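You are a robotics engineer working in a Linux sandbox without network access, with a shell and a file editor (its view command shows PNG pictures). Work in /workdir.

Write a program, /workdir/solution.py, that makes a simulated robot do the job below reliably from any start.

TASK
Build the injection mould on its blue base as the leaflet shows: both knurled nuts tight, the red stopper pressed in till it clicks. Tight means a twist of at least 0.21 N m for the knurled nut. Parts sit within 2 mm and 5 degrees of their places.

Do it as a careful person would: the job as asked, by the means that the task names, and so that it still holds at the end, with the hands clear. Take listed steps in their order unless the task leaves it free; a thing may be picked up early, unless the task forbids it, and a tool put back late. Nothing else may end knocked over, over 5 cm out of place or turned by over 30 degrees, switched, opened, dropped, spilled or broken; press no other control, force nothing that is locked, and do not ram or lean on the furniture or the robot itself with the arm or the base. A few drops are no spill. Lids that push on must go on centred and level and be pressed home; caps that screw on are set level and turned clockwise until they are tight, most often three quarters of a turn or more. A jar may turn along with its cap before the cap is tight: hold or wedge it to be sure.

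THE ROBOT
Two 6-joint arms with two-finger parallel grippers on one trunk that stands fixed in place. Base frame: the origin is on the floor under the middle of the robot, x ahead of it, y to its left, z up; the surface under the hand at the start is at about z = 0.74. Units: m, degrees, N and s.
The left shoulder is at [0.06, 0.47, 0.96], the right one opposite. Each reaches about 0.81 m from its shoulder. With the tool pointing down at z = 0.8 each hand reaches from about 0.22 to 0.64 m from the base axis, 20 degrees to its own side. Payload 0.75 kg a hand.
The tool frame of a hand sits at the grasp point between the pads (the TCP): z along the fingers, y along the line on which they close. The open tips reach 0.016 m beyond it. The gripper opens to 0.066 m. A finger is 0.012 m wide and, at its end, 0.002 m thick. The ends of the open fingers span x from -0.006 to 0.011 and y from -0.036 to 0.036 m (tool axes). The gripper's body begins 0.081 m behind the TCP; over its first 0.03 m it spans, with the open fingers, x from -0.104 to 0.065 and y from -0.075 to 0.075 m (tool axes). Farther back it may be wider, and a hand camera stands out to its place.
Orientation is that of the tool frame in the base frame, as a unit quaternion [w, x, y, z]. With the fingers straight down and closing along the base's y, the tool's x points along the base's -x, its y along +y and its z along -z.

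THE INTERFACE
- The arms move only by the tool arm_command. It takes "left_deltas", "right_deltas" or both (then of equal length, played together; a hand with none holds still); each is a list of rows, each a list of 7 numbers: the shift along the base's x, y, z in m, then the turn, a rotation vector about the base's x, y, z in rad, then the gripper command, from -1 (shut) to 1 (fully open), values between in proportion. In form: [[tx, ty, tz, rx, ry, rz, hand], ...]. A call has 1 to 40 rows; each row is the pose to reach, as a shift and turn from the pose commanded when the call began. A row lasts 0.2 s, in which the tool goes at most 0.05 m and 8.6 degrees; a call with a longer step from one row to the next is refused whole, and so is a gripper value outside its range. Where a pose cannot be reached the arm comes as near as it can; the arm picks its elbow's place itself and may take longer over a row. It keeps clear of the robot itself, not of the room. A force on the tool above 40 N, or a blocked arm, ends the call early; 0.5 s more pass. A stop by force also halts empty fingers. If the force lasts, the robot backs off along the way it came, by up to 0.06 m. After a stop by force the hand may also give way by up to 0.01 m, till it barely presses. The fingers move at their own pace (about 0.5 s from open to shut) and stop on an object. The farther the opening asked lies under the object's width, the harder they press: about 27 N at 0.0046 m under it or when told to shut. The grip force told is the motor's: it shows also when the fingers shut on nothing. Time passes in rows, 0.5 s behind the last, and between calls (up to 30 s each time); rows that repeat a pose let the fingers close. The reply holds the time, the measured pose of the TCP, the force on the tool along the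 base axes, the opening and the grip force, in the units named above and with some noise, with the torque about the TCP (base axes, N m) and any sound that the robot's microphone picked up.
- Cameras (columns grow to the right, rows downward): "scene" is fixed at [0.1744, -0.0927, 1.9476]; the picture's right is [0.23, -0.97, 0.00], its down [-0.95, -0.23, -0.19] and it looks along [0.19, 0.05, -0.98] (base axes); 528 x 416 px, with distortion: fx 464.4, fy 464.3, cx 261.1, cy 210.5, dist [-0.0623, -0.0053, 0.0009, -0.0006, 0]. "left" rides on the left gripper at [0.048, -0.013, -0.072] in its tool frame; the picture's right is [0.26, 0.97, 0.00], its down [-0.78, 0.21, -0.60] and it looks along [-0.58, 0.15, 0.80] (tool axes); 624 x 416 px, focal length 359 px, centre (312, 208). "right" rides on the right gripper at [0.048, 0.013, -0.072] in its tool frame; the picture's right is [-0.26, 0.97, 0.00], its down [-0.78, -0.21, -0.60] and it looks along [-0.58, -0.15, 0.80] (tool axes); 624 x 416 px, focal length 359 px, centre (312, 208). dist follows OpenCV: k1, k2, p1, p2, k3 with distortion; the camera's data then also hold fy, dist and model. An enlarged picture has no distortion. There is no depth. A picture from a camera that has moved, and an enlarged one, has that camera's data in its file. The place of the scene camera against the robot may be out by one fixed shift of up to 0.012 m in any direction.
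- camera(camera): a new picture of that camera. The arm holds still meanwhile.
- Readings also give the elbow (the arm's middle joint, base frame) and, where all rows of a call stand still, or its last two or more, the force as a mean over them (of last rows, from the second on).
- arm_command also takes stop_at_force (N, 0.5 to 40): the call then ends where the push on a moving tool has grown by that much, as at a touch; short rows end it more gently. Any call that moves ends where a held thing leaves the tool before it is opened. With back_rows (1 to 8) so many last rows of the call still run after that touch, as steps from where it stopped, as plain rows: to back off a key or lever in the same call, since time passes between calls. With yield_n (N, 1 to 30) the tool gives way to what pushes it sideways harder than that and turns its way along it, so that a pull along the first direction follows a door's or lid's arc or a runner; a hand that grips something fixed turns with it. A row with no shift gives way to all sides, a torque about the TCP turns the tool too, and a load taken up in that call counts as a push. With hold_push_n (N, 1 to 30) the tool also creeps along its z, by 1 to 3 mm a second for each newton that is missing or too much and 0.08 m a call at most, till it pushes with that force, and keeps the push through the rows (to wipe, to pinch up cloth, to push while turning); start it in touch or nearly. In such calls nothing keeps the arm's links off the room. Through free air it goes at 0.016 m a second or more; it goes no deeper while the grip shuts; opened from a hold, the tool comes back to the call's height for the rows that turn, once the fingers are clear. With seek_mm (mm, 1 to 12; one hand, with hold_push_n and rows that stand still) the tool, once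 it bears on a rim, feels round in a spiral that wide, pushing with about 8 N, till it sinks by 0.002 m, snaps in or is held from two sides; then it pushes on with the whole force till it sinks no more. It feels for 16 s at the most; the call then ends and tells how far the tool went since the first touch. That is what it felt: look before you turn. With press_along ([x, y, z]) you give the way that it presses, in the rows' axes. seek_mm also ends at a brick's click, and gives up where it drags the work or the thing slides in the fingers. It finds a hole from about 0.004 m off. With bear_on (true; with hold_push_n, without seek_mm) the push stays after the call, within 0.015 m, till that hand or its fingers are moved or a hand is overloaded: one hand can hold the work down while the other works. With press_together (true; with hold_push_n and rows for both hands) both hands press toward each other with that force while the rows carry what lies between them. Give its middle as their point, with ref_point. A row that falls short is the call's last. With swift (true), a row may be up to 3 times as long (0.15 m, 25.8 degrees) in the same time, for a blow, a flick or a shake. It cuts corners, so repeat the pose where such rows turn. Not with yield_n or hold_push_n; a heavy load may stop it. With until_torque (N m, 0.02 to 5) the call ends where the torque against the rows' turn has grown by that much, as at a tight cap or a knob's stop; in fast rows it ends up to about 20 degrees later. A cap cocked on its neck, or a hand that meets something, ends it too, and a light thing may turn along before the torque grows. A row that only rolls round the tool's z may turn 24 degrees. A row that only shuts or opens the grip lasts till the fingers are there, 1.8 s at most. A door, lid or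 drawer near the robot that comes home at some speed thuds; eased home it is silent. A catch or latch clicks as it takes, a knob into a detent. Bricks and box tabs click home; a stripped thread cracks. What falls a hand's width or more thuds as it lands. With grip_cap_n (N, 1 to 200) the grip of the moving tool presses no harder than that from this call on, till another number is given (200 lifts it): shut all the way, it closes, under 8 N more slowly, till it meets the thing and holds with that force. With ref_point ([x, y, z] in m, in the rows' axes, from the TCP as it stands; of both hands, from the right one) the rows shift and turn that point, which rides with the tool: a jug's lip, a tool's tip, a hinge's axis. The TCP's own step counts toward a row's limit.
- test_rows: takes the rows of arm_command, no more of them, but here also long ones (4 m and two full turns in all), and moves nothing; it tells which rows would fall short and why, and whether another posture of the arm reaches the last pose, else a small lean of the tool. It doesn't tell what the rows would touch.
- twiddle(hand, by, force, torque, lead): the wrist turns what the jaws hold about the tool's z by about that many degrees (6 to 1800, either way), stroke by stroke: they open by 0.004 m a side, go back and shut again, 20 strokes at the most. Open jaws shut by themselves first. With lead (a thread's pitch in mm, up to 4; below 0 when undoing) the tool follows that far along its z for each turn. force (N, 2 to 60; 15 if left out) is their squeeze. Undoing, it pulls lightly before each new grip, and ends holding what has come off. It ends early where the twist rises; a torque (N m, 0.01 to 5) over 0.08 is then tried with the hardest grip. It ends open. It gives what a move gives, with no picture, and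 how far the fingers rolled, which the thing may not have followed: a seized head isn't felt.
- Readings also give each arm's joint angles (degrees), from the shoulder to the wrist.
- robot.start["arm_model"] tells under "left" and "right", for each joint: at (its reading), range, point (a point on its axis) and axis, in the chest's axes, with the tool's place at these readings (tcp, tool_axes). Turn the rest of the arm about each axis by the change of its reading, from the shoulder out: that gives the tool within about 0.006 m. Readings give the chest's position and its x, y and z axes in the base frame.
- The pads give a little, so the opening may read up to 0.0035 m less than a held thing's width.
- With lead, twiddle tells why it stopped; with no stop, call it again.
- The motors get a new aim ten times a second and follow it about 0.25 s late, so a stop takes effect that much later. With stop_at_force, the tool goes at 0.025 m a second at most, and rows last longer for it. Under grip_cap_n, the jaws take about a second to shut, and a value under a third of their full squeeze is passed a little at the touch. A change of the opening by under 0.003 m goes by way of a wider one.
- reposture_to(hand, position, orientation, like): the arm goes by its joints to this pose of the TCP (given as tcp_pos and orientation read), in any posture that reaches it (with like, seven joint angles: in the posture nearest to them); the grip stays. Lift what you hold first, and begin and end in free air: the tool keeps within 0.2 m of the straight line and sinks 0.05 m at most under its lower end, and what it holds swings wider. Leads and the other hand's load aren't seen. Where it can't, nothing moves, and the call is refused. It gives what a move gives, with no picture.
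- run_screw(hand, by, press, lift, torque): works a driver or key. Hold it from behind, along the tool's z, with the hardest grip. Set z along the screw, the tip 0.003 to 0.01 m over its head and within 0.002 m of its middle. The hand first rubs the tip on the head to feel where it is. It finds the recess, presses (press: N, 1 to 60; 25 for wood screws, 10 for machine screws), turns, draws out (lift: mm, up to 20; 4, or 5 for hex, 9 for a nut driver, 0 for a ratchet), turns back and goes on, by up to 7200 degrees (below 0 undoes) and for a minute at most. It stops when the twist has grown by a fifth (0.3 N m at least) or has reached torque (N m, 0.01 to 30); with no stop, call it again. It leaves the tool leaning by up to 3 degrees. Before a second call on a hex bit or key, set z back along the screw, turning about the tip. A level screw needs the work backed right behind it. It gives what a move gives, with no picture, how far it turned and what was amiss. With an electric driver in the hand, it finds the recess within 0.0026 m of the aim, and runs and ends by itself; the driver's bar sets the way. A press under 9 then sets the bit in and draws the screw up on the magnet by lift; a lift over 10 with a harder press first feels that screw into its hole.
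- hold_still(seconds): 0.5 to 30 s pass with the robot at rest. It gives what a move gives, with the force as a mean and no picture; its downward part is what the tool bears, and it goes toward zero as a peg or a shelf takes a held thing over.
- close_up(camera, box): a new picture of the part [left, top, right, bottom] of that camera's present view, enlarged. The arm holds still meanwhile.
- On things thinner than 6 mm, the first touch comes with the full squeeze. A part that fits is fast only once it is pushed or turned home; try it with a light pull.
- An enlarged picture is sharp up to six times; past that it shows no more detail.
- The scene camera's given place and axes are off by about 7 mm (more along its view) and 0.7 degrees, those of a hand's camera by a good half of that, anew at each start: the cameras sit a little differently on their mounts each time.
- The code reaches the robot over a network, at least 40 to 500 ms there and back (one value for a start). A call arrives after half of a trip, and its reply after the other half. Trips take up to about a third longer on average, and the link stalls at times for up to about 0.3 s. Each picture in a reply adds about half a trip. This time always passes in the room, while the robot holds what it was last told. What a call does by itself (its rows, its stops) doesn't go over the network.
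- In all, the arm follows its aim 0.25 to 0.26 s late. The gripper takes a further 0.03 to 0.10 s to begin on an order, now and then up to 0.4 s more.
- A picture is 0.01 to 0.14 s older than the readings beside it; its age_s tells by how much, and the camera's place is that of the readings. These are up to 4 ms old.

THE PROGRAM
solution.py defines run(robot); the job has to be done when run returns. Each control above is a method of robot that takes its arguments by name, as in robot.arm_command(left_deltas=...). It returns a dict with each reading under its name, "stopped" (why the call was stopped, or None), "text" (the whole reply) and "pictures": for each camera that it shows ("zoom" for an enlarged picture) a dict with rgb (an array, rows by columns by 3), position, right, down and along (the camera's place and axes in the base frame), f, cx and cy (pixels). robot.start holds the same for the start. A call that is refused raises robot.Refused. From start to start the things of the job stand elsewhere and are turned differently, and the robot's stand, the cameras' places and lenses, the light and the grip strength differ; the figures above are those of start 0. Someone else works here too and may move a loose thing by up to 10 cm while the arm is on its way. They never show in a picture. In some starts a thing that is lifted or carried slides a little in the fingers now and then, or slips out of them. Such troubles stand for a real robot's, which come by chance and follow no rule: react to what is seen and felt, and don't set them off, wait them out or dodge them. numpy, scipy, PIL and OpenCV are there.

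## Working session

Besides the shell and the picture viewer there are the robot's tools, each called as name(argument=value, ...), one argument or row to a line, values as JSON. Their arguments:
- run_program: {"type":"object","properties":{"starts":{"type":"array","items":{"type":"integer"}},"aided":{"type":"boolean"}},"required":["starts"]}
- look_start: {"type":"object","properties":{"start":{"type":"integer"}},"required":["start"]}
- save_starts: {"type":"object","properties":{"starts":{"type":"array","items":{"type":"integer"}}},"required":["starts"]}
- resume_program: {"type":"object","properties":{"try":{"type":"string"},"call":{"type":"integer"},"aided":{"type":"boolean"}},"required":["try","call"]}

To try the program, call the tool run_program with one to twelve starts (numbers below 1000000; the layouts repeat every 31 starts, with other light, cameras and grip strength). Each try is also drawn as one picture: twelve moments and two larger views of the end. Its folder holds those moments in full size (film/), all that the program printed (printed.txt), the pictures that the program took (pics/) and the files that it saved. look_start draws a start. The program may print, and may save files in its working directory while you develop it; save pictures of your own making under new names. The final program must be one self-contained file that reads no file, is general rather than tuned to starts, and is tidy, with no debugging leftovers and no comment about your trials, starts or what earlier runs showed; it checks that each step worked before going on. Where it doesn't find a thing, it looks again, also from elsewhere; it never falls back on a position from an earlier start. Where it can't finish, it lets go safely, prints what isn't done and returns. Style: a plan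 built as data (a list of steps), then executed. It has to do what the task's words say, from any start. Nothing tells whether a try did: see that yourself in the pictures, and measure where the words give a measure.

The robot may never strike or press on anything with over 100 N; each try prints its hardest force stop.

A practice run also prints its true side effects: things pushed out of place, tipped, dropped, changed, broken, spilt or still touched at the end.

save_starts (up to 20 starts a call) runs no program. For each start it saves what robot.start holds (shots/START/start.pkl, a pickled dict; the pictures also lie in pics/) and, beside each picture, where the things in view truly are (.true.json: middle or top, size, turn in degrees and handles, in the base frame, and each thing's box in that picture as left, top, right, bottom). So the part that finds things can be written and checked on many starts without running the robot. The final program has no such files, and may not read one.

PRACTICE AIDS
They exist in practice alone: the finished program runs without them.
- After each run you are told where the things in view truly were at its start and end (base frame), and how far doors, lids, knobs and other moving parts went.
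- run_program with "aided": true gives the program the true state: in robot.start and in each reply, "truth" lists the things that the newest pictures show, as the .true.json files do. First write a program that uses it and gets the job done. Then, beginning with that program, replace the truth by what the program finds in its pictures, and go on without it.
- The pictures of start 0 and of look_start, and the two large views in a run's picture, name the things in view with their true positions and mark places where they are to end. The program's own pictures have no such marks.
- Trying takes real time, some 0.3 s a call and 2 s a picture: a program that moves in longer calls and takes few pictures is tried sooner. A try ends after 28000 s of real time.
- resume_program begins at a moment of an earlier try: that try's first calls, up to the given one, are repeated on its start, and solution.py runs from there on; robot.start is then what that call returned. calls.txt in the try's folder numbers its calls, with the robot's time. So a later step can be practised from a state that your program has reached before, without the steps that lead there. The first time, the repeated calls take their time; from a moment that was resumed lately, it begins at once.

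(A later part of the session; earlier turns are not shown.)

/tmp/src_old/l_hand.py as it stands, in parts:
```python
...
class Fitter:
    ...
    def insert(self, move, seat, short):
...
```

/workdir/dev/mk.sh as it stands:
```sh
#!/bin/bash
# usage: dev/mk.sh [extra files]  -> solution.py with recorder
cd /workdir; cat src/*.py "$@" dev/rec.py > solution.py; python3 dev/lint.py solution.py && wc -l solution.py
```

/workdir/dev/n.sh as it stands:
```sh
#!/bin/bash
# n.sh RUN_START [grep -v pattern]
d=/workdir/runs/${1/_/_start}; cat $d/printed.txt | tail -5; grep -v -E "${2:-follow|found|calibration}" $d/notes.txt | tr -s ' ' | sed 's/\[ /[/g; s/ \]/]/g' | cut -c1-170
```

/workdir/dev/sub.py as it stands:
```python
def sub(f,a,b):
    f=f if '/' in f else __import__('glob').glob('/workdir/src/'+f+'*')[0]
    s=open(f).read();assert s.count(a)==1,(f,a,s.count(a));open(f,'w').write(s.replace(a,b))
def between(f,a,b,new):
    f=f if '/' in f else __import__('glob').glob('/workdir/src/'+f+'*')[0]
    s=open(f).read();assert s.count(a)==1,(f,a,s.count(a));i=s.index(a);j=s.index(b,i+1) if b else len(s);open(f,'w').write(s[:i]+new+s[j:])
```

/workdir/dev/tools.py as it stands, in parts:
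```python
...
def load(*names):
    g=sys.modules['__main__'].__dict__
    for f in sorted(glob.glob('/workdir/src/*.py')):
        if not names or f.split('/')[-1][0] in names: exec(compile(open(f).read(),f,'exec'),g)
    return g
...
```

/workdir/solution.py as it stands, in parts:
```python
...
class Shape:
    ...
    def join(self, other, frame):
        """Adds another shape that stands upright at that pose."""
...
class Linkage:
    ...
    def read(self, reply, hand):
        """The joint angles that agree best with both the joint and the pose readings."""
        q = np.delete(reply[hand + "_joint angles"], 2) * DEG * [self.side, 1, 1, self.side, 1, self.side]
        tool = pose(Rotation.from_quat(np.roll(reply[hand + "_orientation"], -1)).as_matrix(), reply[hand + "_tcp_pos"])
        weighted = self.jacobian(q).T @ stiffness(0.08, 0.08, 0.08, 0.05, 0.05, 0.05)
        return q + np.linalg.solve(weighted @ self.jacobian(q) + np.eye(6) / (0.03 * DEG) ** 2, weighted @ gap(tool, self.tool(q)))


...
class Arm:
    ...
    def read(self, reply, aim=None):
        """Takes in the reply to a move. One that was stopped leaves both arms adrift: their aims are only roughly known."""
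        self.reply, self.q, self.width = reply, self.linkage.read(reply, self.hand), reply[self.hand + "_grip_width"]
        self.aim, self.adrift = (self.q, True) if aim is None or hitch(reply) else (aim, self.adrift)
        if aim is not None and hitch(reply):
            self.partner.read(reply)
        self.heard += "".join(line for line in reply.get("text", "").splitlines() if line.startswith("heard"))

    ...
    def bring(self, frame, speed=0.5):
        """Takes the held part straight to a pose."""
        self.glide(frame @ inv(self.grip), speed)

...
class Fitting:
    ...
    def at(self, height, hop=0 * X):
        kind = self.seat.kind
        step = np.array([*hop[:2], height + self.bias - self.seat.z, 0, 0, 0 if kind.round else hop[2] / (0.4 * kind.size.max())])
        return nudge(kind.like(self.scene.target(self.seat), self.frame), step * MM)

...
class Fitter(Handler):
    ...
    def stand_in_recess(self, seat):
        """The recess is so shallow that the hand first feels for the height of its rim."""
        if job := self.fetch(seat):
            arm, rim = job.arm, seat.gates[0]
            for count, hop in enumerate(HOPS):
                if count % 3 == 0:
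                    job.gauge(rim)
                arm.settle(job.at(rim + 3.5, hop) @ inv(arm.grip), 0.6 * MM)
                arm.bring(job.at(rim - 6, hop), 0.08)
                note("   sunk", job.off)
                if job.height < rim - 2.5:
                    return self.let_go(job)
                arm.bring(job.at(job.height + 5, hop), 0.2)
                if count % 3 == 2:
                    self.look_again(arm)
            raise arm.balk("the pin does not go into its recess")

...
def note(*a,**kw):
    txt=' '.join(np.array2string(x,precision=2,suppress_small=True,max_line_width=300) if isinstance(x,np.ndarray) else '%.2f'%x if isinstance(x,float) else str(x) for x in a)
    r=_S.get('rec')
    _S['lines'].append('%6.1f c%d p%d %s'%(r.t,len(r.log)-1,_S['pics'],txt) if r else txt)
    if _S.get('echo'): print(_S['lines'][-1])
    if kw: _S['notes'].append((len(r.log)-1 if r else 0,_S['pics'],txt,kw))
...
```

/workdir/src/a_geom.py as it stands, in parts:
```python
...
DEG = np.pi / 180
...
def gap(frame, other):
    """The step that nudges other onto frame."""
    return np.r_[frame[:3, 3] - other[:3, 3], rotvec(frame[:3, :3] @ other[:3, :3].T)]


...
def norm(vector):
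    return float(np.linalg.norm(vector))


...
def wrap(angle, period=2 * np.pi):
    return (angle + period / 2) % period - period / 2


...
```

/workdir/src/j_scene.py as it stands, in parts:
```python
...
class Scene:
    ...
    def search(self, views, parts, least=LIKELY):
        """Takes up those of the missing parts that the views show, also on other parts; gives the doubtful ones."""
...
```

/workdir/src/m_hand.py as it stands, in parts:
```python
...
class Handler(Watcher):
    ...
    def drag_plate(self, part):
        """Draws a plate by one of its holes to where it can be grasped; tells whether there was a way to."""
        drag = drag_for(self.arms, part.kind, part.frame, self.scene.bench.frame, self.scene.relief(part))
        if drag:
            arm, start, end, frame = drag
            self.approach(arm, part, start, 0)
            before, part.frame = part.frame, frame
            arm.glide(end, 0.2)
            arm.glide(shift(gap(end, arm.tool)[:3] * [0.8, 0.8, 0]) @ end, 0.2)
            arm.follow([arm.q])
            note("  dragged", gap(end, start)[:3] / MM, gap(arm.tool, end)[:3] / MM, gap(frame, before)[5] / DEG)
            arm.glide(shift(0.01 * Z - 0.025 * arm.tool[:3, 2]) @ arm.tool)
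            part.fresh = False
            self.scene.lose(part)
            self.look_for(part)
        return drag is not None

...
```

View /tmp/m.png

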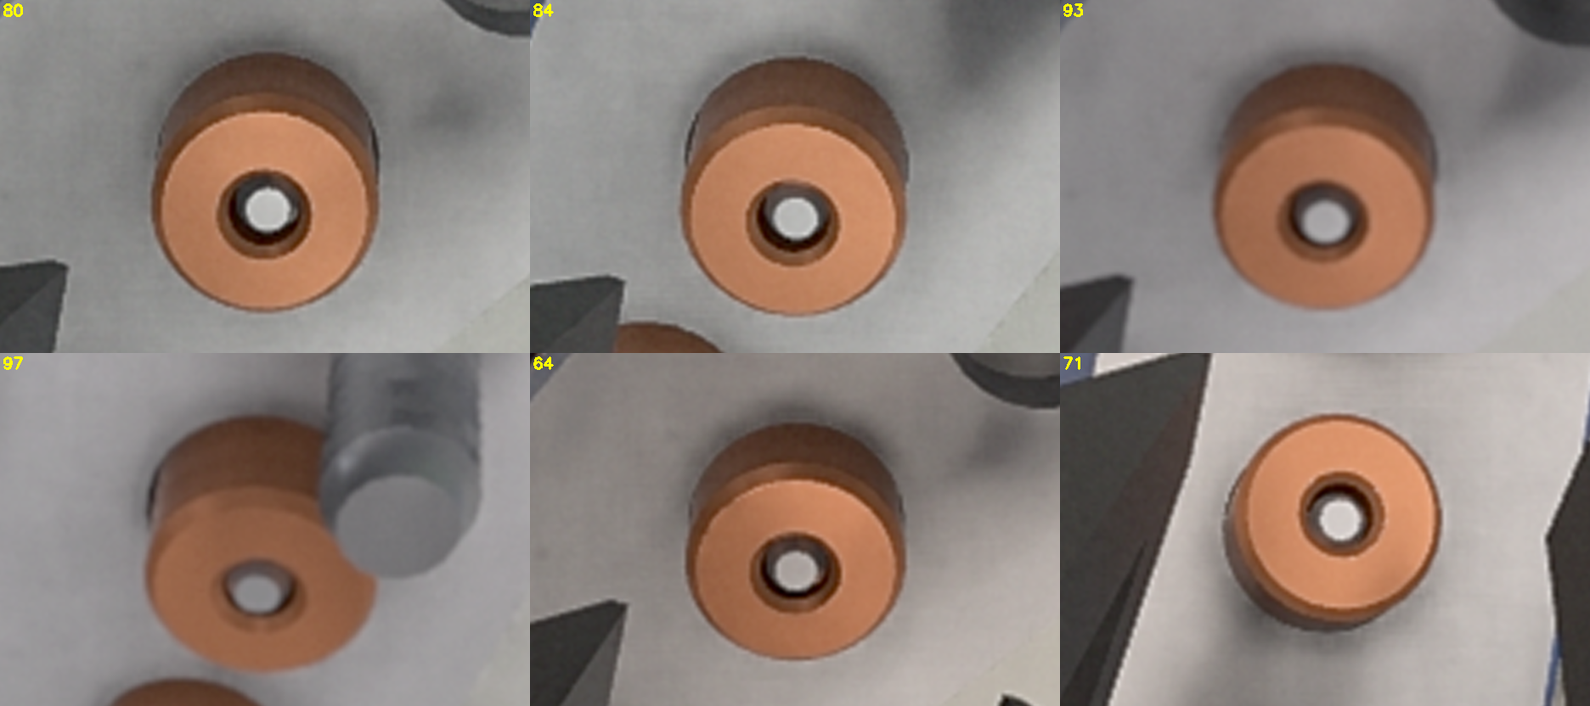

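```bash
cd /workdir; export OMP_NUM_THREADS=1; cat > /tmp/e.py <<'E'
import sys;sys.path.insert(0,'dev')
from sub import *
sub('n','''                arm.bring(job.at(rim - 6, hop), 0.08)
''','''                if norm((job.off - hop)[:2]) > 2:
                    break
                arm.bring(job.at(rim - 6, hop), 0.08)
''')
E
python3 /tmp/e.py
cat > dev/final.py <<'E'
"""final.py [OUT]: the clean solution"""
import glob,re,sys,os
out=sys.argv[1] if len(sys.argv)>1 else '/workdir/solution.py'
s=''.join(open(f).read() for f in sorted(glob.glob('/workdir/src/*.py')))
s=re.sub(r'^ *note\(.*\n','',s,flags=re.M)
assert 'note(' not in s and '_dump' not in s and 'truth' not in s
compile(s,out,'exec');open(out,'w').write(s)
os.system(f'python3 /workdir/dev/lint.py {out} u; wc -l {out}')
E
python3 dev/final.py /tmp/final.py; cat dev/lint.py; cat src/a_geom.py | head -60; cat dev/mockall.sh
```

```text
unused wrap
unused local drag_plate {'before'}
unused wrap
2314 /tmp/final.py
"""undefined globals, unused globals/methods/locals"""
import sys,ast,symtable,builtins,re
src=open(sys.argv[1]).read();top=symtable.symtable(src,'s','exec');defined={s.get_name() for s in top.get_symbols() if s.is_assigned() or s.is_imported() or s.is_namespace()}|set(dir(builtins))
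def walk(t):
    for s in t.get_symbols():
        if s.is_global() and s.is_referenced() and s.get_name() not in defined: print('UNDEFINED',s.get_name(),'in',t.get_name())
    for c in t.get_children(): walk(c)
walk(top)
tree=ast.parse(src)
if len(sys.argv)>2:
    for n in ast.walk(tree):
        if isinstance(n,(ast.FunctionDef,ast.ClassDef)) and len(re.findall(r'\b'+n.name+r'\b',src))<2: print('unused',n.name)
        if isinstance(n,ast.FunctionDef):
            st={x.id for x in ast.walk(n) if isinstance(x,ast.Name) and isinstance(x.ctx,ast.Store)}|{a.arg for a in n.args.args};ld={x.id for x in ast.walk(n) if isinstance(x,ast.Name) and isinstance(x.ctx,ast.Load)}
            if st-ld-{'_','self'}: print('unused local',n.name,st-ld-{'_','self'})
    for d in defined-set(dir(builtins)):
        if len(re.findall(r'\b'+d+r'\b',src))<2: print('unused',d)
"""Builds the injection mould on its blue base with two arms, guided by their cameras."""
import functools
import itertools
from collections import Counter, namedtuple

import cv2
import numpy as np
from scipy.optimize import least_squares
from scipy.spatial import ConvexHull
from scipy.spatial.transform import Rotation

MM = 1e-3
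DEG = np.pi / 180
X, Y, Z = np.eye(3)


# ---------------------------------------------------------------- rigid motions

def rot(vector):
    return cv2.Rodrigues(np.array(vector, float))[0]


def rotvec(matrix):
    sine = np.array([matrix[2, 1] - matrix[1, 2], matrix[0, 2] - matrix[2, 0], matrix[1, 0] - matrix[0, 1]]) / 2
    angle = np.arctan2(norm(sine), (matrix[0, 0] + matrix[1, 1] + matrix[2, 2] - 1) / 2)
    return unit(sine) * angle if angle < 3 else Rotation.from_matrix(matrix[:3, :3]).as_rotvec()


def pose(turn=None, place=(0, 0, 0)):
    frame = np.eye(4)
    if turn is not None:
        frame[:3, :3] = turn
    frame[:3, 3] = place
    return frame


def shift(place):
    return pose(None, place)


def inv(frame):
    return pose(frame[:3, :3].T, -frame[:3, :3].T @ frame[:3, 3])


def carry(frame, points):
    return np.asarray(points, float) @ frame[:3, :3].T + frame[:3, 3]


def nudge(frame, step):
    """The frame shifted by step[:3] and turned about its own origin by step[3:]."""
    return pose(rot(step[3:]) @ frame[:3, :3], frame[:3, 3] + step[:3])


def gap(frame, other):
    """The step that nudges other onto frame."""
    return np.r_[frame[:3, 3] - other[:3, 3], rotvec(frame[:3, :3] @ other[:3, :3].T)]


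def about(point, vector):
    turn = rot(vector)
#!/bin/bash
cd /workdir; export OMP_NUM_THREADS=1
(python3 dev/mock.py "$@" 0 1 2 3 4 5 6 7 8 9 10 11 2>&1 | cut -c1-150 > /tmp/a.txt) & (python3 dev/mock.py "$@" 12 13 14 15 16 17 18 19 20 21 22 23 2>&1 | cut -c1-150 >/tmp/b.txt); wait; cat /tmp/a.txt /tmp/b.txt | grep -v "^sim" | tr '\n' ' ' | sed 's/The mould is built./OK/g; s/=== start/\n/g' | grep -v "^ [0-9]* OK $"; echo built $(cat /tmp/a.txt /tmp/b.txt | grep -c "is built")
```

```bash
cd /workdir; export OMP_NUM_THREADS=1; grep -n -A3 "def wrap" src/a_geom.py; grep -n "wrap" dev/*.py | cut -c1-140; cat > /tmp/e.py <<'E'
import sys,re;sys.path.insert(0,'dev')
from sub import *
s=open('src/a_geom.py').read();m=re.search(r'def wrap.*?\n\n\n',s,re.S);open('src/a_geom.py','w').write(s.replace(m[0],''))
open('dev/tools.py','a').write(m[0].rstrip()+'\n')
sub('m','before, part.frame = part.frame, frame','part.frame = frame')
sub('m',', gap(frame, before)[5] / DEG)',')')
E
python3 /tmp/e.py; python3 dev/final.py /tmp/final.py; dev/mk.sh; timeout 300 python3 dev/mock.py 13 23 | cut -c1-150
```

```text
88:def wrap(angle, period=2 * np.pi):
89-    return (angle + period / 2) % period - period / 2
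90-
91-
dev/mock.py:31:        a=s.A[h];L=a.linkage;aim=L.angles(T);aim[5]=s.q[h][5]+wrap(aim[5]-s.q[h][5])
2310 /tmp/final.py
2380 solution.py
=== start 13
The mould is built.
sim 1204 s, 102 pics, cpu 41 {'draw the base within easy re': 5, 'put the first core insert in': 2, 'screw the second knurled nut': 2}
=== start 23
The mould is built.
sim 1016 s, 96 pics, cpu 39 {'draw the base within easy re': 4, 'put the second return spring': 2}
```

run_program(
  starts=[34,36,37,42,45,48,56,60],
  aided=true,
)

```text
start 34: the program ran to its end; ended at 1174 s after 607 calls; force stops 0; side effects: none; picture: runs/029_start34/film.png
truly, at the start (base frame, m): mould base middle [0.514, -0.025, 0.803], turned -90.0 degrees; ejector plate middle [0.385, 0.185, 0.753], turned -90.0 degrees; retainer plate middle [0.385, 0.32, 0.752], turned -90.0 degrees; core plate middle [0.595, 0.2, 0.756], turned -90.0 degrees; cavity plate middle [0.39, -0.25, 0.758], turned -90.0 degrees; top plate middle [0.651, -0.317, 0.754], turned 24.0 degrees; spacer block middle [0.488, 0.21, 0.769], turned -90.0 degrees; ejector pin middle [0.46, 0.345, 0.779], turned -90.0 degrees; return spring middle [0.695, 0.313, 0.751], turned 119.0 degrees; core insert middle [0.446, 0.423, 0.749], turned -117.0 degrees; guide bush middle [0.392, 0.03, 0.755], turned -52.0 degrees; spacer block middle [0.488, 0.145, 0.769], turned -90.0 degrees; ejector pin middle [0.46, 0.285, 0.779], turned -90.0 degrees; return spring middle [0.625, 0.063, 0.751], turned 129.0 degrees; core insert middle [0.585, 0.326, 0.757], turned 45.0 degrees; guide bush middle [0.347, 0.037, 0.755], turned -108.0 degrees
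truly, at the end (base frame, m): mould base middle [0.341, 0.004, 0.803], turned -88.0 degrees; ejector plate middle [0.341, 0.004, 0.763], turned 92.0 degrees; retainer plate middle [0.341, 0.004, 0.772], turned -88.0 degrees; core plate middle [0.341, 0.004, 0.809], turned -88.0 degrees; cavity plate middle [0.341, 0.004, 0.827], turned -88.0 degrees; top plate middle [0.341, 0.004, 0.843], turned 92.0 degrees; spacer block middle [0.339, 0.062, 0.779], turned -88.0 degrees; spacer block middle [0.342, -0.054, 0.779], turned -88.0 degrees; sprue bush middle [0.341, 0.004, 0.847], turned -95.0 degrees; locating ring middle [0.341, 0.004, 0.854], turned -32.0 degrees; knurled nut middle [0.339, 0.062, 0.856], turned 49.0 degrees; knurled nut middle [0.343, -0.054, 0.856], turned -139.0 degrees; dust stopper middle [0.341, 0.004, 0.866], turned -179.0 degrees; cavity parts board middle [0.485, -0.3, 0.75], turned -90.0 degrees; ejector parts board middle [0.485, 0.25, 0.75], turned -90.0 degrees
The mould is built.

start 36: the program ran to its end; ended at 5986 s after 3789 calls; force stops 0; side effects: none; picture: runs/029_start36/film.png
truly, at the start (base frame, m): mould base middle [0.484, -0.08, 0.803], turned -85.0 degrees; ejector plate middle [0.385, 0.135, 0.753], turned -90.0 degrees; retainer plate middle [0.385, 0.27, 0.752], turned -90.0 degrees; core plate middle [0.595, 0.15, 0.756], turned -90.0 degrees; cavity plate middle [0.39, -0.3, 0.758], turned -90.0 degrees; top plate middle [0.678, -0.389, 0.752], turned -179.0 degrees; spacer block middle [0.515, 0.084, 0.769], turned 17.0 degrees; ejector pin middle [0.46, 0.295, 0.779], turned -90.0 degrees; return spring middle [0.447, 0.06, 0.759], turned 99.0 degrees; core insert middle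 [0.372, 0.417, 0.749], turned 68.0 degrees; guide bush middle [0.289, -0.476, 0.755], turned -141.0 degrees; spacer block middle [0.336, -0.037, 0.761], turned 58.0 degrees; ejector pin middle [0.46, 0.235, 0.779], turned -90.0 degrees; return spring middle [0.682, 0.251, 0.751], turned -159.0 degrees; core insert middle [0.42, 0.373, 0.749], turned -111.0 degrees; guide bush middle [0.448, -0.386, 0.763], turned 69.0 degrees
truly, at the end (base frame, m): mould base middle [0.353, -0.103, 0.803], turned -86.0 degrees; ejector plate middle [0.353, -0.102, 0.763], turned -86.0 degrees; retainer plate middle [0.385, 0.27, 0.752], turned -90.0 degrees; core plate middle [0.595, 0.15, 0.756], turned -90.0 degrees; cavity plate middle [0.39, -0.3, 0.758], turned -90.0 degrees; top plate middle [0.679, -0.389, 0.752], turned -179.0 degrees; spacer block middle [0.349, -0.045, 0.779], turned -86.0 degrees; ejector pin middle [0.54, -0.277, 0.779], turned -107.0 degrees; return spring middle [0.447, 0.06, 0.759], turned 99.0 degrees; core insert middle [0.372, 0.417, 0.749], turned 68.0 degrees; guide bush middle [0.289, -0.476, 0.755], turned -141.0 degrees; spacer block middle [0.357, -0.161, 0.779], turned -86.0 degrees; ejector pin middle [0.353, -0.122, 0.799], turned 128.0 degrees; return spring middle [0.682, 0.251, 0.751], turned -159.0 degrees; core insert middle [0.42, 0.373, 0.749], turned -111.0 degrees; guide bush middle [0.448, -0.386, 0.763], turned 69.0 degrees
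Trouble: the arm was stopped: stopped in row 16 (right hand): the held thing left the tool; the commanded pose is now the measured one
Trouble: the pin does not go into its recess
Trouble: the pin does not go into its recess
Trouble: the pin does not go into its recess
Trouble: the pin does not go into its recess
Trouble: the pin does not go into its recess
Trouble: the pin does not go into its recess
Trouble: the pin does not go into its recess
Trouble: the pin does not go into its recess
Trouble: the pin does not go into its recess
Trouble: the pin does not go into its recess
Trouble: the pin does not go into its recess
Trouble: the pin does not go into its recess
Trouble: the pin does not go into its recess
Trouble: the pin does not go into its recess
Trouble: the pin does not go into its recess
Trouble: the pin does not go into its recess
Trouble: the pin does not go into its recess
Trouble: the pin does not go into its recess
Trouble: the pin does not go into its recess
Trouble: the pin does not go into its recess
Trouble: the pin does not go into its recess
Trouble: the pin does not go into its recess
Trouble: the pin does not go into its recess
Trouble: the pin does not go into its recess
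Trouble: the pin does not go into its recess
Trouble: the pin does not go into its recess
Trouble: the pin does not go into its recess
Trouble: the pin does not go into its recess
Trouble: the pin does not go into its recess
Trouble: the pin does not go into its recess
Trouble: the pin does not go into its recess
Trouble: the pin does not go into its recess
Not done: stand the second ejector pin on its head
Not done: put the retainer plate over the pins
Not done: put the first return spring on its guide pin
Not done: put the second return spring on its guide pin
Not done: put the core plate on the pillars
Not done: put the first core insert into its pocket
Not done: put the second core insert into its pocket
Not done: lay the cavity plate on the core plate
Not done: put the first guide bush on its pillar
Not done: put the second guide bush on its pillar
Not done: put the top plate on the bushes
Not done: screw the first knurled nut tight
Not done: screw the second knurled nut tight
Not done: put the sprue bush into the top plate
Not done: put the locating ring round the sprue bush
Not done: press the stopper in till it clicks

start 37: the program ran to its end; ended at 1135 s after 585 calls; force stops 0; side effects: none; picture: runs/029_start37/film.png
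truly, at the start (base frame, m): mould base middle [0.501, -0.068, 0.803], turned -76.0 degrees; ejector plate middle [0.325, 0.017, 0.749], turned 53.0 degrees; retainer plate middle [0.486, 0.416, 0.744], turned -18.0 degrees; core plate middle [0.595, 0.15, 0.756], turned -90.0 degrees; cavity plate middle [0.39, -0.3, 0.758], turned -90.0 degrees; top plate middle [0.595, -0.3, 0.754], turned -90.0 degrees; spacer block middle [0.488, 0.16, 0.769], turned -90.0 degrees; ejector pin middle [0.46, 0.295, 0.779], turned -90.0 degrees; return spring middle [0.518, 0.095, 0.759], turned 128.0 degrees; core insert middle [0.684, 0.253, 0.749], turned 154.0 degrees; guide bush middle [0.305, -0.289, 0.755], turned -55.0 degrees; spacer block middle [0.416, 0.071, 0.769], turned -67.0 degrees; ejector pin middle [0.46, 0.235, 0.779], turned -90.0 degrees; return spring middle [0.686, 0.371, 0.751], turned -54.0 degrees; core insert middle [0.606, 0.265, 0.757], turned 98.0 degrees; guide bush middle [0.343, -0.533, 0.755], turned -102.0 degrees
truly, at the end (base frame, m): mould base middle [0.349, -0.104, 0.803], turned -87.0 degrees; retainer plate middle [0.349, -0.104, 0.772], turned 93.0 degrees; core plate middle [0.349, -0.103, 0.809], turned -87.0 degrees; cavity plate middle [0.349, -0.104, 0.827], turned 93.0 degrees; top plate middle [0.349, -0.104, 0.843], turned -87.0 degrees; spacer block middle [0.346, -0.046, 0.779], turned -87.0 degrees; ejector pin middle [0.348, -0.086, 0.795], turned -146.0 degrees; core insert middle [0.348, -0.087, 0.818], turned 82.0 degrees; ejector pin middle [0.35, -0.121, 0.795], turned -162.0 degrees; core insert middle [0.35, -0.12, 0.818], turned 52.0 degrees; guide bush middle [0.346, -0.046, 0.832], turned -41.0 degrees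; sprue bush middle [0.349, -0.105, 0.847], turned 38.0 degrees; locating ring middle [0.35, -0.104, 0.854], turned 116.0 degrees; knurled nut middle [0.352, -0.161, 0.856], turned 121.0 degrees; knurled nut middle [0.346, -0.046, 0.856], turned -157.0 degrees; dust stopper middle [0.349, -0.105, 0.866], turned 62.0 degrees
Trouble: the fingers missed the core insert
Trouble: the cavity plate does not sit right
The mould is built.

start 42: the program ran to its end; ended at 1209 s after 633 calls; force stops 0; side effects: none; picture: runs/029_start42/film.png
truly, at the start (base frame, m): mould base middle [0.521, -0.013, 0.803], turned -87.0 degrees; ejector plate middle [0.337, 0.108, 0.753], turned 178.0 degrees; retainer plate middle [0.385, 0.32, 0.752], turned -90.0 degrees; core plate middle [0.595, 0.2, 0.756], turned -90.0 degrees; cavity plate middle [0.512, -0.474, 0.754], turned 173.0 degrees; top plate middle [0.653, -0.286, 0.754], turned 171.0 degrees; spacer block middle [0.366, 0.444, 0.761], turned 98.0 degrees; ejector pin middle [0.46, 0.345, 0.779], turned -90.0 degrees; return spring middle [0.432, 0.06, 0.751], turned -135.0 degrees; core insert middle [0.555, 0.316, 0.757], turned 42.0 degrees; guide bush middle [0.338, 0.037, 0.755], turned 96.0 degrees; spacer block middle [0.457, 0.131, 0.769], turned 176.0 degrees; ejector pin middle [0.46, 0.285, 0.779], turned -90.0 degrees; return spring middle [0.428, 0.394, 0.759], turned -21.0 degrees; core insert middle [0.687, 0.337, 0.749], turned -33.0 degrees; guide bush middle [0.678, -0.396, 0.749], turned 93.0 degrees
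truly, at the end (base frame, m): mould base middle [0.342, -0.004, 0.803], turned -91.0 degrees; retainer plate middle [0.342, -0.004, 0.772], turned -92.0 degrees; core plate middle [0.342, -0.005, 0.809], turned -91.0 degrees; cavity plate middle [0.342, -0.004, 0.827], turned -91.0 degrees; top plate middle [0.342, -0.004, 0.843], turned -91.0 degrees; spacer block middle [0.344, 0.053, 0.779], turned 89.0 degrees; spacer block middle [0.341, -0.062, 0.779], turned 89.0 degrees; sprue bush middle [0.342, -0.005, 0.847], turned -169.0 degrees; locating ring middle [0.342, -0.005, 0.854], turned 168.0 degrees; knurled nut middle [0.344, 0.054, 0.856], turned -113.0 degrees; knurled nut middle [0.341, -0.062, 0.856], turned -2.0 degrees; dust stopper middle [0.342, -0.005, 0.866], turned -143.0 degrees; cavity parts board middle [0.485, -0.3, 0.75], turned -90.0 degrees; ejector parts board middle [0.485, 0.25, 0.75], turned -90.0 degrees
Trouble: the arm was stopped: stopped in row 14 (right hand): the held thing left the tool; the commanded pose is now the measured one
Trouble: the arm was stopped: stopped in row 10 (right hand): the held thing left the tool; the commanded pose is now the measured one
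Trouble: the arm was stopped: stopped in row 8 (right hand): the held thing left the tool; the commanded pose is now the measured one
The mould is built.

start 45: the program ran to its end; ended at 1156 s after 566 calls; force stops 0; side effects: none; picture: runs/029_start45/film.png
truly, at the start (base frame, m): mould base middle [0.507, 0.059, 0.803], turned -93.0 degrees; ejector plate middle [0.393, 0.21, 0.753], turned 160.0 degrees; retainer plate middle [0.419, 0.533, 0.749], turned 68.0 degrees; core plate middle [0.595, 0.3, 0.756], turned -90.0 degrees; cavity plate middle [0.39, -0.15, 0.758], turned -90.0 degrees; top plate middle [0.554, -0.243, 0.754], turned 93.0 degrees; spacer block middle [0.51, 0.21, 0.769], turned 27.0 degrees; ejector pin middle [0.46, 0.445, 0.779], turned -90.0 degrees; return spring middle [0.542, 0.31, 0.759], turned 34.0 degrees; core insert middle [0.677, 0.415, 0.749], turned -38.0 degrees; spacer block middle [0.405, 0.133, 0.761], turned -70.0 degrees; ejector pin middle [0.46, 0.385, 0.779], turned -90.0 degrees; return spring middle [0.464, 0.254, 0.759], turned -154.0 degrees; core insert middle [0.674, 0.531, 0.749], turned -55.0 degrees; guide bush middle [0.666, -0.155, 0.755], turned -110.0 degrees; sprue bush middle [0.687, -0.377, 0.756], turned 62.0 degrees
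truly, at the end (base frame, m): mould base middle [0.341, 0.044, 0.803], turned -89.0 degrees; ejector plate middle [0.341, 0.044, 0.763], turned 91.0 degrees; retainer plate middle [0.341, 0.044, 0.772], turned -89.0 degrees; core plate middle [0.341, 0.045, 0.809], turned -89.0 degrees; cavity plate middle [0.341, 0.045, 0.827], turned -89.0 degrees; top plate middle [0.341, 0.045, 0.843], turned 91.0 degrees; spacer block middle [0.342, -0.013, 0.779], turned -89.0 degrees; spacer block middle [0.34, 0.102, 0.779], turned 91.0 degrees; sprue bush middle [0.341, 0.045, 0.847], turned 125.0 degrees; locating ring middle [0.34, 0.045, 0.854], turned 17.0 degrees; knurled nut middle [0.342, -0.014, 0.856], turned -67.0 degrees; knurled nut middle [0.34, 0.102, 0.856], turned -121.0 degrees; dust stopper middle [0.341, 0.045, 0.866], turned 93.0 degrees; ejector parts board middle [0.485, 0.35, 0.75], turned -90.0 degrees
The mould is built.

start 48: the program ran to its end; ended at 1344 s after 688 calls; force stops 0; side effects: none; picture: runs/029_start48/film.png
truly, at the start (base frame, m): mould base middle [0.438, -0.136, 0.803], turned -90.0 degrees; ejector plate middle [0.335, 0.085, 0.753], turned -90.0 degrees; retainer plate middle [0.335, 0.22, 0.752], turned -90.0 degrees; core plate middle [0.545, 0.1, 0.756], turned -90.0 degrees; cavity plate middle [0.335, -0.415, 0.758], turned -4.0 degrees; top plate middle [0.545, -0.35, 0.754], turned -90.0 degrees; spacer block middle [0.301, -0.088, 0.761], turned 65.0 degrees; ejector pin middle [0.41, 0.245, 0.779], turned -90.0 degrees; return spring middle [0.314, 0.313, 0.751], turned 84.0 degrees; core insert middle [0.49, 0.068, 0.757], turned 4.0 degrees; guide bush middle [0.461, -0.484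, 0.763], turned -114.0 degrees; spacer block middle [0.439, 0.016, 0.769], turned 117.0 degrees; ejector pin middle [0.41, 0.185, 0.779], turned -90.0 degrees; return spring middle [0.63, 0.234, 0.751], turned 147.0 degrees; core insert middle [0.381, 0.322, 0.749], turned 129.0 degrees; guide bush middle [0.346, -0.554, 0.755], turned 125.0 degrees
truly, at the end (base frame, m): mould base middle [0.438, -0.136, 0.803], turned -90.0 degrees; ejector plate middle [0.438, -0.136, 0.763], turned -90.0 degrees; retainer plate middle [0.438, -0.136, 0.772], turned -89.0 degrees; core plate middle [0.438, -0.136, 0.809], turned -90.0 degrees; cavity plate middle [0.438, -0.137, 0.827], turned 90.0 degrees; top plate middle [0.438, -0.136, 0.843], turned -89.0 degrees; spacer block middle [0.438, -0.195, 0.779], turned 91.0 degrees; ejector pin middle [0.438, -0.153, 0.795], turned -150.0 degrees; core insert middle [0.438, -0.153, 0.818], turned 38.0 degrees; spacer block middle [0.438, -0.078, 0.779], turned 90.0 degrees; ejector pin middle [0.438, -0.119, 0.795], turned -123.0 degrees; core insert middle [0.438, -0.12, 0.818], turned -21.0 degrees; guide bush middle [0.438, -0.078, 0.832], turned -170.0 degrees; sprue bush middle [0.438, -0.136, 0.847], turned 116.0 degrees; locating ring middle [0.438, -0.136, 0.854], turned -19.0 degrees; knurled nut middle [0.438, -0.078, 0.856], turned 62.0 degrees
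Trouble: the ejector plate is not where it was
Trouble: the pin does not go into its recess
Trouble: the return spring has moved
The mould is built.

start 56: the program ran to its end; ended at 1194 s after 626 calls; force stops 0; side effects: none; picture: runs/029_start56/film.png
truly, at the start (base frame, m): mould base middle [0.486, -0.058, 0.803], turned -91.0 degrees; ejector plate middle [0.363, 0.032, 0.75], turned -139.0 degrees; retainer plate middle [0.407, 0.373, 0.749], turned 166.0 degrees; core plate middle [0.595, 0.15, 0.756], turned -90.0 degrees; cavity plate middle [0.39, -0.3, 0.758], turned -90.0 degrees; top plate middle [0.595, -0.3, 0.754], turned -90.0 degrees; spacer block middle [0.716, 0.267, 0.761], turned -103.0 degrees; ejector pin middle [0.46, 0.295, 0.779], turned -90.0 degrees; return spring middle [0.57, 0.245, 0.759], turned 122.0 degrees; core insert middle [0.418, 0.106, 0.757], turned -97.0 degrees; guide bush middle [0.597, -0.426, 0.763], turned 0.0 degrees; spacer block middle [0.488, 0.095, 0.769], turned -90.0 degrees; ejector pin middle [0.46, 0.235, 0.779], turned -90.0 degrees; return spring middle [0.536, 0.18, 0.759], turned 167.0 degrees; core insert middle [0.491, 0.372, 0.749], turned 83.0 degrees; guide bush middle [0.72, -0.368, 0.755], turned -108.0 degrees
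truly, at the end (base frame, m): mould base middle [0.337, -0.104, 0.803], turned -91.0 degrees; ejector plate middle [0.337, -0.104, 0.763], turned -92.0 degrees; retainer plate middle [0.337, -0.104, 0.772], turned -92.0 degrees; core plate middle [0.337, -0.104, 0.809], turned -92.0 degrees; cavity plate middle [0.337, -0.104, 0.827], turned -92.0 degrees; top plate middle [0.337, -0.103, 0.843], turned -92.0 degrees; spacer block middle [0.339, -0.046, 0.779], turned -92.0 degrees; ejector pin middle [0.338, -0.087, 0.795], turned -136.0 degrees; core insert middle [0.337, -0.121, 0.818], turned -161.0 degrees; guide bush middle [0.335, -0.162, 0.832], turned 42.0 degrees; spacer block middle [0.336, -0.162, 0.779], turned -92.0 degrees; ejector pin middle [0.337, -0.121, 0.795], turned -166.0 degrees; core insert middle [0.337, -0.087, 0.818], turned 60.0 degrees; guide bush middle [0.339, -0.046, 0.832], turned -84.0 degrees; sprue bush middle [0.337, -0.104, 0.847], turned -161.0 degrees; locating ring middle [0.338, -0.104, 0.854], turned 151.0 degrees
Trouble: the cavity plate does not sit right
Trouble: the arm was stopped: stopped in row 15 (right hand): the held thing left the tool; the commanded pose is now the measured one
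The mould is built.

start 60: the program ran to its end; ended at 1532 s after 760 calls; force stops 0; side effects: none; picture: runs/029_start60/film.png
truly, at the start (base frame, m): mould base middle [0.494, 0.067, 0.803], turned -77.0 degrees; ejector plate middle [0.393, 0.217, 0.753], turned -14.0 degrees; retainer plate middle [0.385, 0.42, 0.752], turned -90.0 degrees; core plate middle [0.595, 0.3, 0.756], turned -90.0 degrees; cavity plate middle [0.39, -0.15, 0.758], turned -90.0 degrees; top plate middle [0.595, -0.15, 0.754], turned -90.0 degrees; spacer block middle [0.691, 0.469, 0.761], turned 2.0 degrees; ejector pin middle [0.46, 0.445, 0.779], turned -90.0 degrees; return spring middle [0.542, 0.331, 0.759], turned -156.0 degrees; core insert middle [0.5, 0.558, 0.749], turned -31.0 degrees; guide bush middle [0.685, -0.213, 0.755], turned 10.0 degrees; spacer block middle [0.488, 0.245, 0.769], turned -90.0 degrees; ejector pin middle [0.46, 0.385, 0.779], turned -90.0 degrees; return spring middle [0.561, 0.396, 0.759], turned 98.0 degrees; core insert middle [0.623, 0.407, 0.757], turned 24.0 degrees; guide bush middle [0.341, 0.082, 0.755], turned 29.0 degrees
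truly, at the end (base frame, m): mould base middle [0.34, 0.05, 0.803], turned -89.0 degrees; core plate middle [0.34, 0.05, 0.809], turned -89.0 degrees; cavity plate middle [0.34, 0.05, 0.827], turned -89.0 degrees; top plate middle [0.34, 0.05, 0.843], turned -89.0 degrees; spacer block middle [0.339, 0.108, 0.779], turned -88.0 degrees; sprue bush middle [0.34, 0.05, 0.847], turned -167.0 degrees; locating ring middle [0.341, 0.05, 0.854], turned 46.0 degrees; knurled nut middle [0.338, 0.108, 0.856], turned 61.0 degrees; knurled nut middle [0.341, -0.008, 0.856], turned -73.0 degrees; dust stopper middle [0.34, 0.05, 0.866], turned -155.0 degrees; ejector parts board middle [0.485, 0.35, 0.75], turned -90.0 degrees
Trouble: the retainer plate does not go in
Trouble: the retainer plate is not where it was
Trouble: the ejector pin does not sit right
Trouble: the ejector pin does not sit right
Trouble: the cavity plate does not sit right
Trouble: the cavity plate does not sit right
The mould is built.
```

```bash
cd /workdir; dev/n.sh 029_36 'follow|found|settled' | grep -E -B12 -A60 "STEP stand the first ejector pin on its head 1$" | cut -c1-150; grep calibration runs/029_start36/notes.txt | tr -s ' '
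```

```text
 309.9 c148 p38 STEP put the ejector plate on the guide pins 3
 309.9 c148 p38 route ejector plate [0, 2] 6.47 right lean 0 0 slack 26 147 roll 63 136 tip [16. 0. -2.] checked 5 5
 316.6 c150 p39 confirm ejector plate 0.59 [0.01 -0.37 -1.04 0.28 -0.24 -0.14]
 322.8 c154 p39 gripped ejector plate 49.60 of 49.90 32.70
 322.8 c154 p39 vantage 1.46 0.56 [43.3 25. 0. 0.]
 328.9 c156 p40 grip ejector plate 0.49 [-0.08 0.16 -0.29 -0.33 -0.61 -0.31]
 328.9 c157 p41 mould 0.69 97.86 [-0.38 -1.24 -0.7 -0.16 -0.04 -0.09]
 338.3 c160 p41 sunk 53 [-0.51 -0.43 52.14] OK
 340.7 c161 p41 sunk 21 [-0.5 -0.61 21.63] OK
 347.6 c165 p42 mould 0.71 208.03 [-0.24 0.06 -1.09 -0.25 0.13 -0.11]
 347.6 c165 p42 seated ejector plate 0.58 [-0.44 0.33 -1.51 -0.25 0.91 0.26]
 347.6 c165 p42 TRUE ejector plate [0.07 1.] [18. 28.] 180 0.00
 347.6 c165 p42 STEP stand the first ejector pin on its head 1
 347.6 c165 p42 route ejector pin [0, 1] 3.97 left lean 25 25 slack 202 33 roll 80 9 tip [1.69 0. 6.87] checked 2 2
 359.1 c168 p43 confirm ejector pin 0.63 [1.25 -0.88 0.11 0.01 -0.07 -0.]
 365.5 c172 p43 gripped ejector pin 4.80 of 6.00 33.20
 365.5 c172 p43 vantage 0.48 0.39 [12.5 21.65 0. 0.]
 371.9 c174 p44 grip ejector pin 0.70 [0.31 0.18 -0.06 -0.11 -0.11 0.05]
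 371.9 c175 p45 mould 0.58 98.22 [0.54 1.09 -0.87 0.29 0.07 0.33]
 380.4 c178 p45 gauge [-8.23 -1.98 27.46]
 386.0 c181 p45 sunk [1.42 -1.73 27.81]
 393.8 c186 p45 sunk [1.01 -1.87 27.82]
 401.6 c191 p45 sunk [0.85 -1.37 27.85]
 403.1 c193 p46 grip ejector pin 0.68 [0.07 0.01 0.09 0.1 1.82 -0.05]
 403.1 c194 p47 mould 0.72 92.87 [-0.15 -0.02 -0.4 -0.01 -0. 0.05]
 407.5 c196 p47 gauge [-8.35 -1.62 28.12]
 413.1 c199 p47 sunk [1.87 -0.91 27.91]
 419.9 c203 p47 sunk [0.84 -1.71 27.98]
 425.2 c206 p47 sunk [1.98 -2.18 28.22]
 426.8 c208 p48 grip ejector pin 0.68 [0. 0.01 0.02 0. 0.11 -0.]
 426.8 c209 p49 mould 0.75 95.27 [-0.04 -0.85 -0.06 -0.08 0.02 0.08]
 430.9 c211 p49 gauge [-8.28 -1.04 27.97]
 436.3 c214 p49 sunk [1.53 -1.91 28.02]
 441.5 c217 p49 sunk [0.71 -2.08 28.06]
 449.3 c222 p49 sunk [2.35 -2.01 27.97]
 450.9 c224 p50 grip ejector pin 0.70 [0.28 -0.03 -0.3 -0.01 1.35 0.01]
 450.9 c225 p51 mould 0.75 103.37 [0.02 0.67 -0.15 0.01 -0.03 -0.11]
 455.1 c227 p51 gauge [-7.99 -1.81 28.23]
 460.4 c230 p51 sunk [-0.15 -0.87 28.26]
 465.8 c233 p51 sunk [2.66 -3.11 28.05]
 473.8 c238 p51 sunk [2.19 0.01 28.16]
 475.4 c240 p52 grip ejector pin 0.67 [0. 0.05 0.01 0.02 0.05 -0.01]
 475.4 c241 p53 mould 0.77 98.24 [0.18 0.02 -0.01 -0.02 -0.03 -0.02]
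 479.4 c243 p53 gauge [-7.69 -0.75 28.17]
 486.0 c247 p53 sunk [0.32 -3.51 27.88]
 487.6 c248 p53 TROUBLE Trouble('the pin does not go into its recess')
 492.7 c250 p54 grip ejector pin 0.72 [-0.23 -0.03 0.45 0.06 0.54 -0.04]
 501.1 c256 p55 confirm ejector pin 0.65 [-1.09 1.69 -0.44 -0.06 -0.02 -0.]
 501.1 c256 p55 STEP stand the first ejector pin on its head 2
 501.1 c256 p55 route ejector pin [0, 1] 3.66 right lean 9 9 slack 29 167 roll -8 -53 tip [0.69 0. 6.56] checked 2 2
 513.1 c259 p56 confirm ejector pin 0.65 [0.37 -0.62 -0.03 -0.36 0.16 -0.02]
 519.5 c263 p56 gripped ejector pin 4.80 of 6.00 32.90
 519.5 c263 p56 vantage 0.21 0.21 [0. 0. 0. 0.]
 524.8 c265 p57 grip ejector pin 0.76 [0.11 0.12 -0.12 -0.21 -0.31 0.04]
 524.8 c266 p58 mould 0.56 122.78 [-0.89 -0.78 -0.8 -0.09 0.02 -0.2]
 529.2 c268 p58 gauge [-7.28 0.5 26.6]
 534.6 c271 p58 sunk [1.5 2.04 28.06]
 540.0 c274 p58 sunk [1.5 1.26 27.88]
 549.8 c281 p58 sunk [1.13 1.93 27.84]
 551.4 c283 p59 grip ejector pin 0.71 [0.6 0.09 -0.71 -0.03 1.45 0.01]
 551.4 c284 p60 mould 0.56 104.36 [0.09 -0.2 -0.39 -0.07 0.05 -0.01]
 555.5 c286 p60 gauge [-6.87 0.99 28.86]
 562.3 c290 p60 sunk [1.7 2.79 27.86]
 567.7 c293 p60 sunk [0.09 1.75 28.14]
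 574.1 c297 p60 sunk [1.12 1.29 27.82]
 575.7 c299 p61 grip ejector pin 0.66 [0.54 0.04 -0.48 0.02 1.94 -0.01]
 575.7 c300 p62 mould 0.60 112.76 [0.06 0.11 -0.1 0.04 -0.02 -0.01]
 580.0 c302 p62 sunk [1.67 1.68 28.09]
 585.0 c305 p62 sunk [0.48 0.21 28.14]
 592.8 c310 p62 sunk [2.58 2.65 28.26]
 594.4 c312 p63 grip ejector pin 0.64 [-0.17 -0.05 0.09 0.09 1.44 -0.02]
 594.4 c313 p64 mould 0.56 89.30 [-0.13 0.04 0.02 0.02 0.02 -0.01]
 600.0 c316 p64 sunk [-0.47 2.16 28.02]
 66.2 c40 p18 calibration [-15.77 -72.29 0.49 -0.13 0.15 0.04] [ 0.81 0.52 -1.16 -0.99 1.91 1.46 -0.05 0.26 0.19] [ 0.95 0.79 0.06 -1.63 -0.05 -0.45 -0.04 -0.23 0.21] [1. 2. 1. 1. 2. 3. 2. 1. 3. 3. 3. 1. 1. 2. 1. 1. 2. 2. 3. 2.]
```

```bash
cd /workdir; export OMP_NUM_THREADS=1; dev/n.sh 029_36 'follow|settled' | grep -E -A16 "STEP put the ejector plate on the guide pins 1$" | cut -c1-150; dev/n.sh 029_36 'follow|settled' | grep -E -B9 "TRUE ejector pin" | head -11| cut -c1-150; python3 dev/v.py 029_36 36:2 39 40 42
```

```text
 249.1 c117 p32 STEP put the ejector plate on the guide pins 1
 249.1 c117 p32 route ejector plate [0, 51, 2] 11.89 left lean 25 24 slack 199 33 roll 85 40 tip [1.48 0. -1.67] checked 6 77
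 253.9 c120 p33 confirm ejector plate 0.84 [1.07 -0.86 -0.14 -0.15 -0.14 0.04]
 260.2 c124 p33 gripped ejector plate 49.50 of 49.90 32.80
 265.4 c126 p34 grip ejector plate 0.77 [-0.83 0.19 0.35 0.21 -0.1 0.23]
 273.0 c132 p35 confirm ejector plate 0.85 [-0.92 0.09 -0.91 -0.14 0.09 -0.16]
 273.0 c132 p35 STEP put the ejector plate on the guide pins 2
 273.0 c132 p35 route ejector plate [0, 2] 6.65 right lean 0 0 slack 22 147 roll 126 136 tip [16. 0. -2.] checked 5 5
 284.4 c135 p36 confirm ejector plate 0.85 [-0.45 -1.11 -0.09 -0.13 0.02 -0.05]
 290.6 c139 p36 gripped ejector plate 49.50 of 49.90 33.50
 290.6 c139 p36 vantage 1.47 0.56 [43.3 25. 0. 0.]
 294.9 c140 p36 TROUBLE Trouble('the arm was stopped: stopped in row 16 (right hand): the held thing left the tool; the commanded pose is now the meas
 309.9 c148 p38 found ejector plate [489.87 -99.86 745.04] tilt 0 0.70
 309.9 c148 p38 STEP put the ejector plate on the guide pins 3
 309.9 c148 p38 route ejector plate [0, 2] 6.47 right lean 0 0 slack 26 147 roll 63 136 tip [16. 0. -2.] checked 5 5
 316.6 c150 p39 confirm ejector plate 0.59 [0.01 -0.37 -1.04 0.28 -0.24 -0.14]
 322.8 c154 p39 gripped ejector plate 49.60 of 49.90 32.70
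2334.1 c1427 p207 sunk [0.17 1.27 27.82]
2344.7 c1434 p207 sunk [2.09 0.52 27.7]
2351.3 c1438 p207 sunk [1.18 2.95 27.93]
2352.9 c1440 p208 grip ejector pin 0.47 [-3.9 0.2 8.38 1.95 -7.14 0.46]
2352.9 c1441 p209 mould 0.63 269.14 [-0.08 -0.06 -0.32 -0.04 0.08 0.02]
2357.7 c1443 p209 gauge [-9.77 -1.82 22.62]
2366.7 c1449 p209 sunk [-1.58 -2.04 21.66]
2369.8 c1452 p210 mould 0.64 306.67 [-0.01 -0.01 -1.02 -0.26 0.05 -0.03]
2369.8 c1452 p210 seated ejector pin 0.62 [-1.73 0.82 3.52 0.7 0.36 -0.]
2369.8 c1452 p210 TRUE ejector pin [-18.95 1.37] [28. 91.] 0 214.00
```

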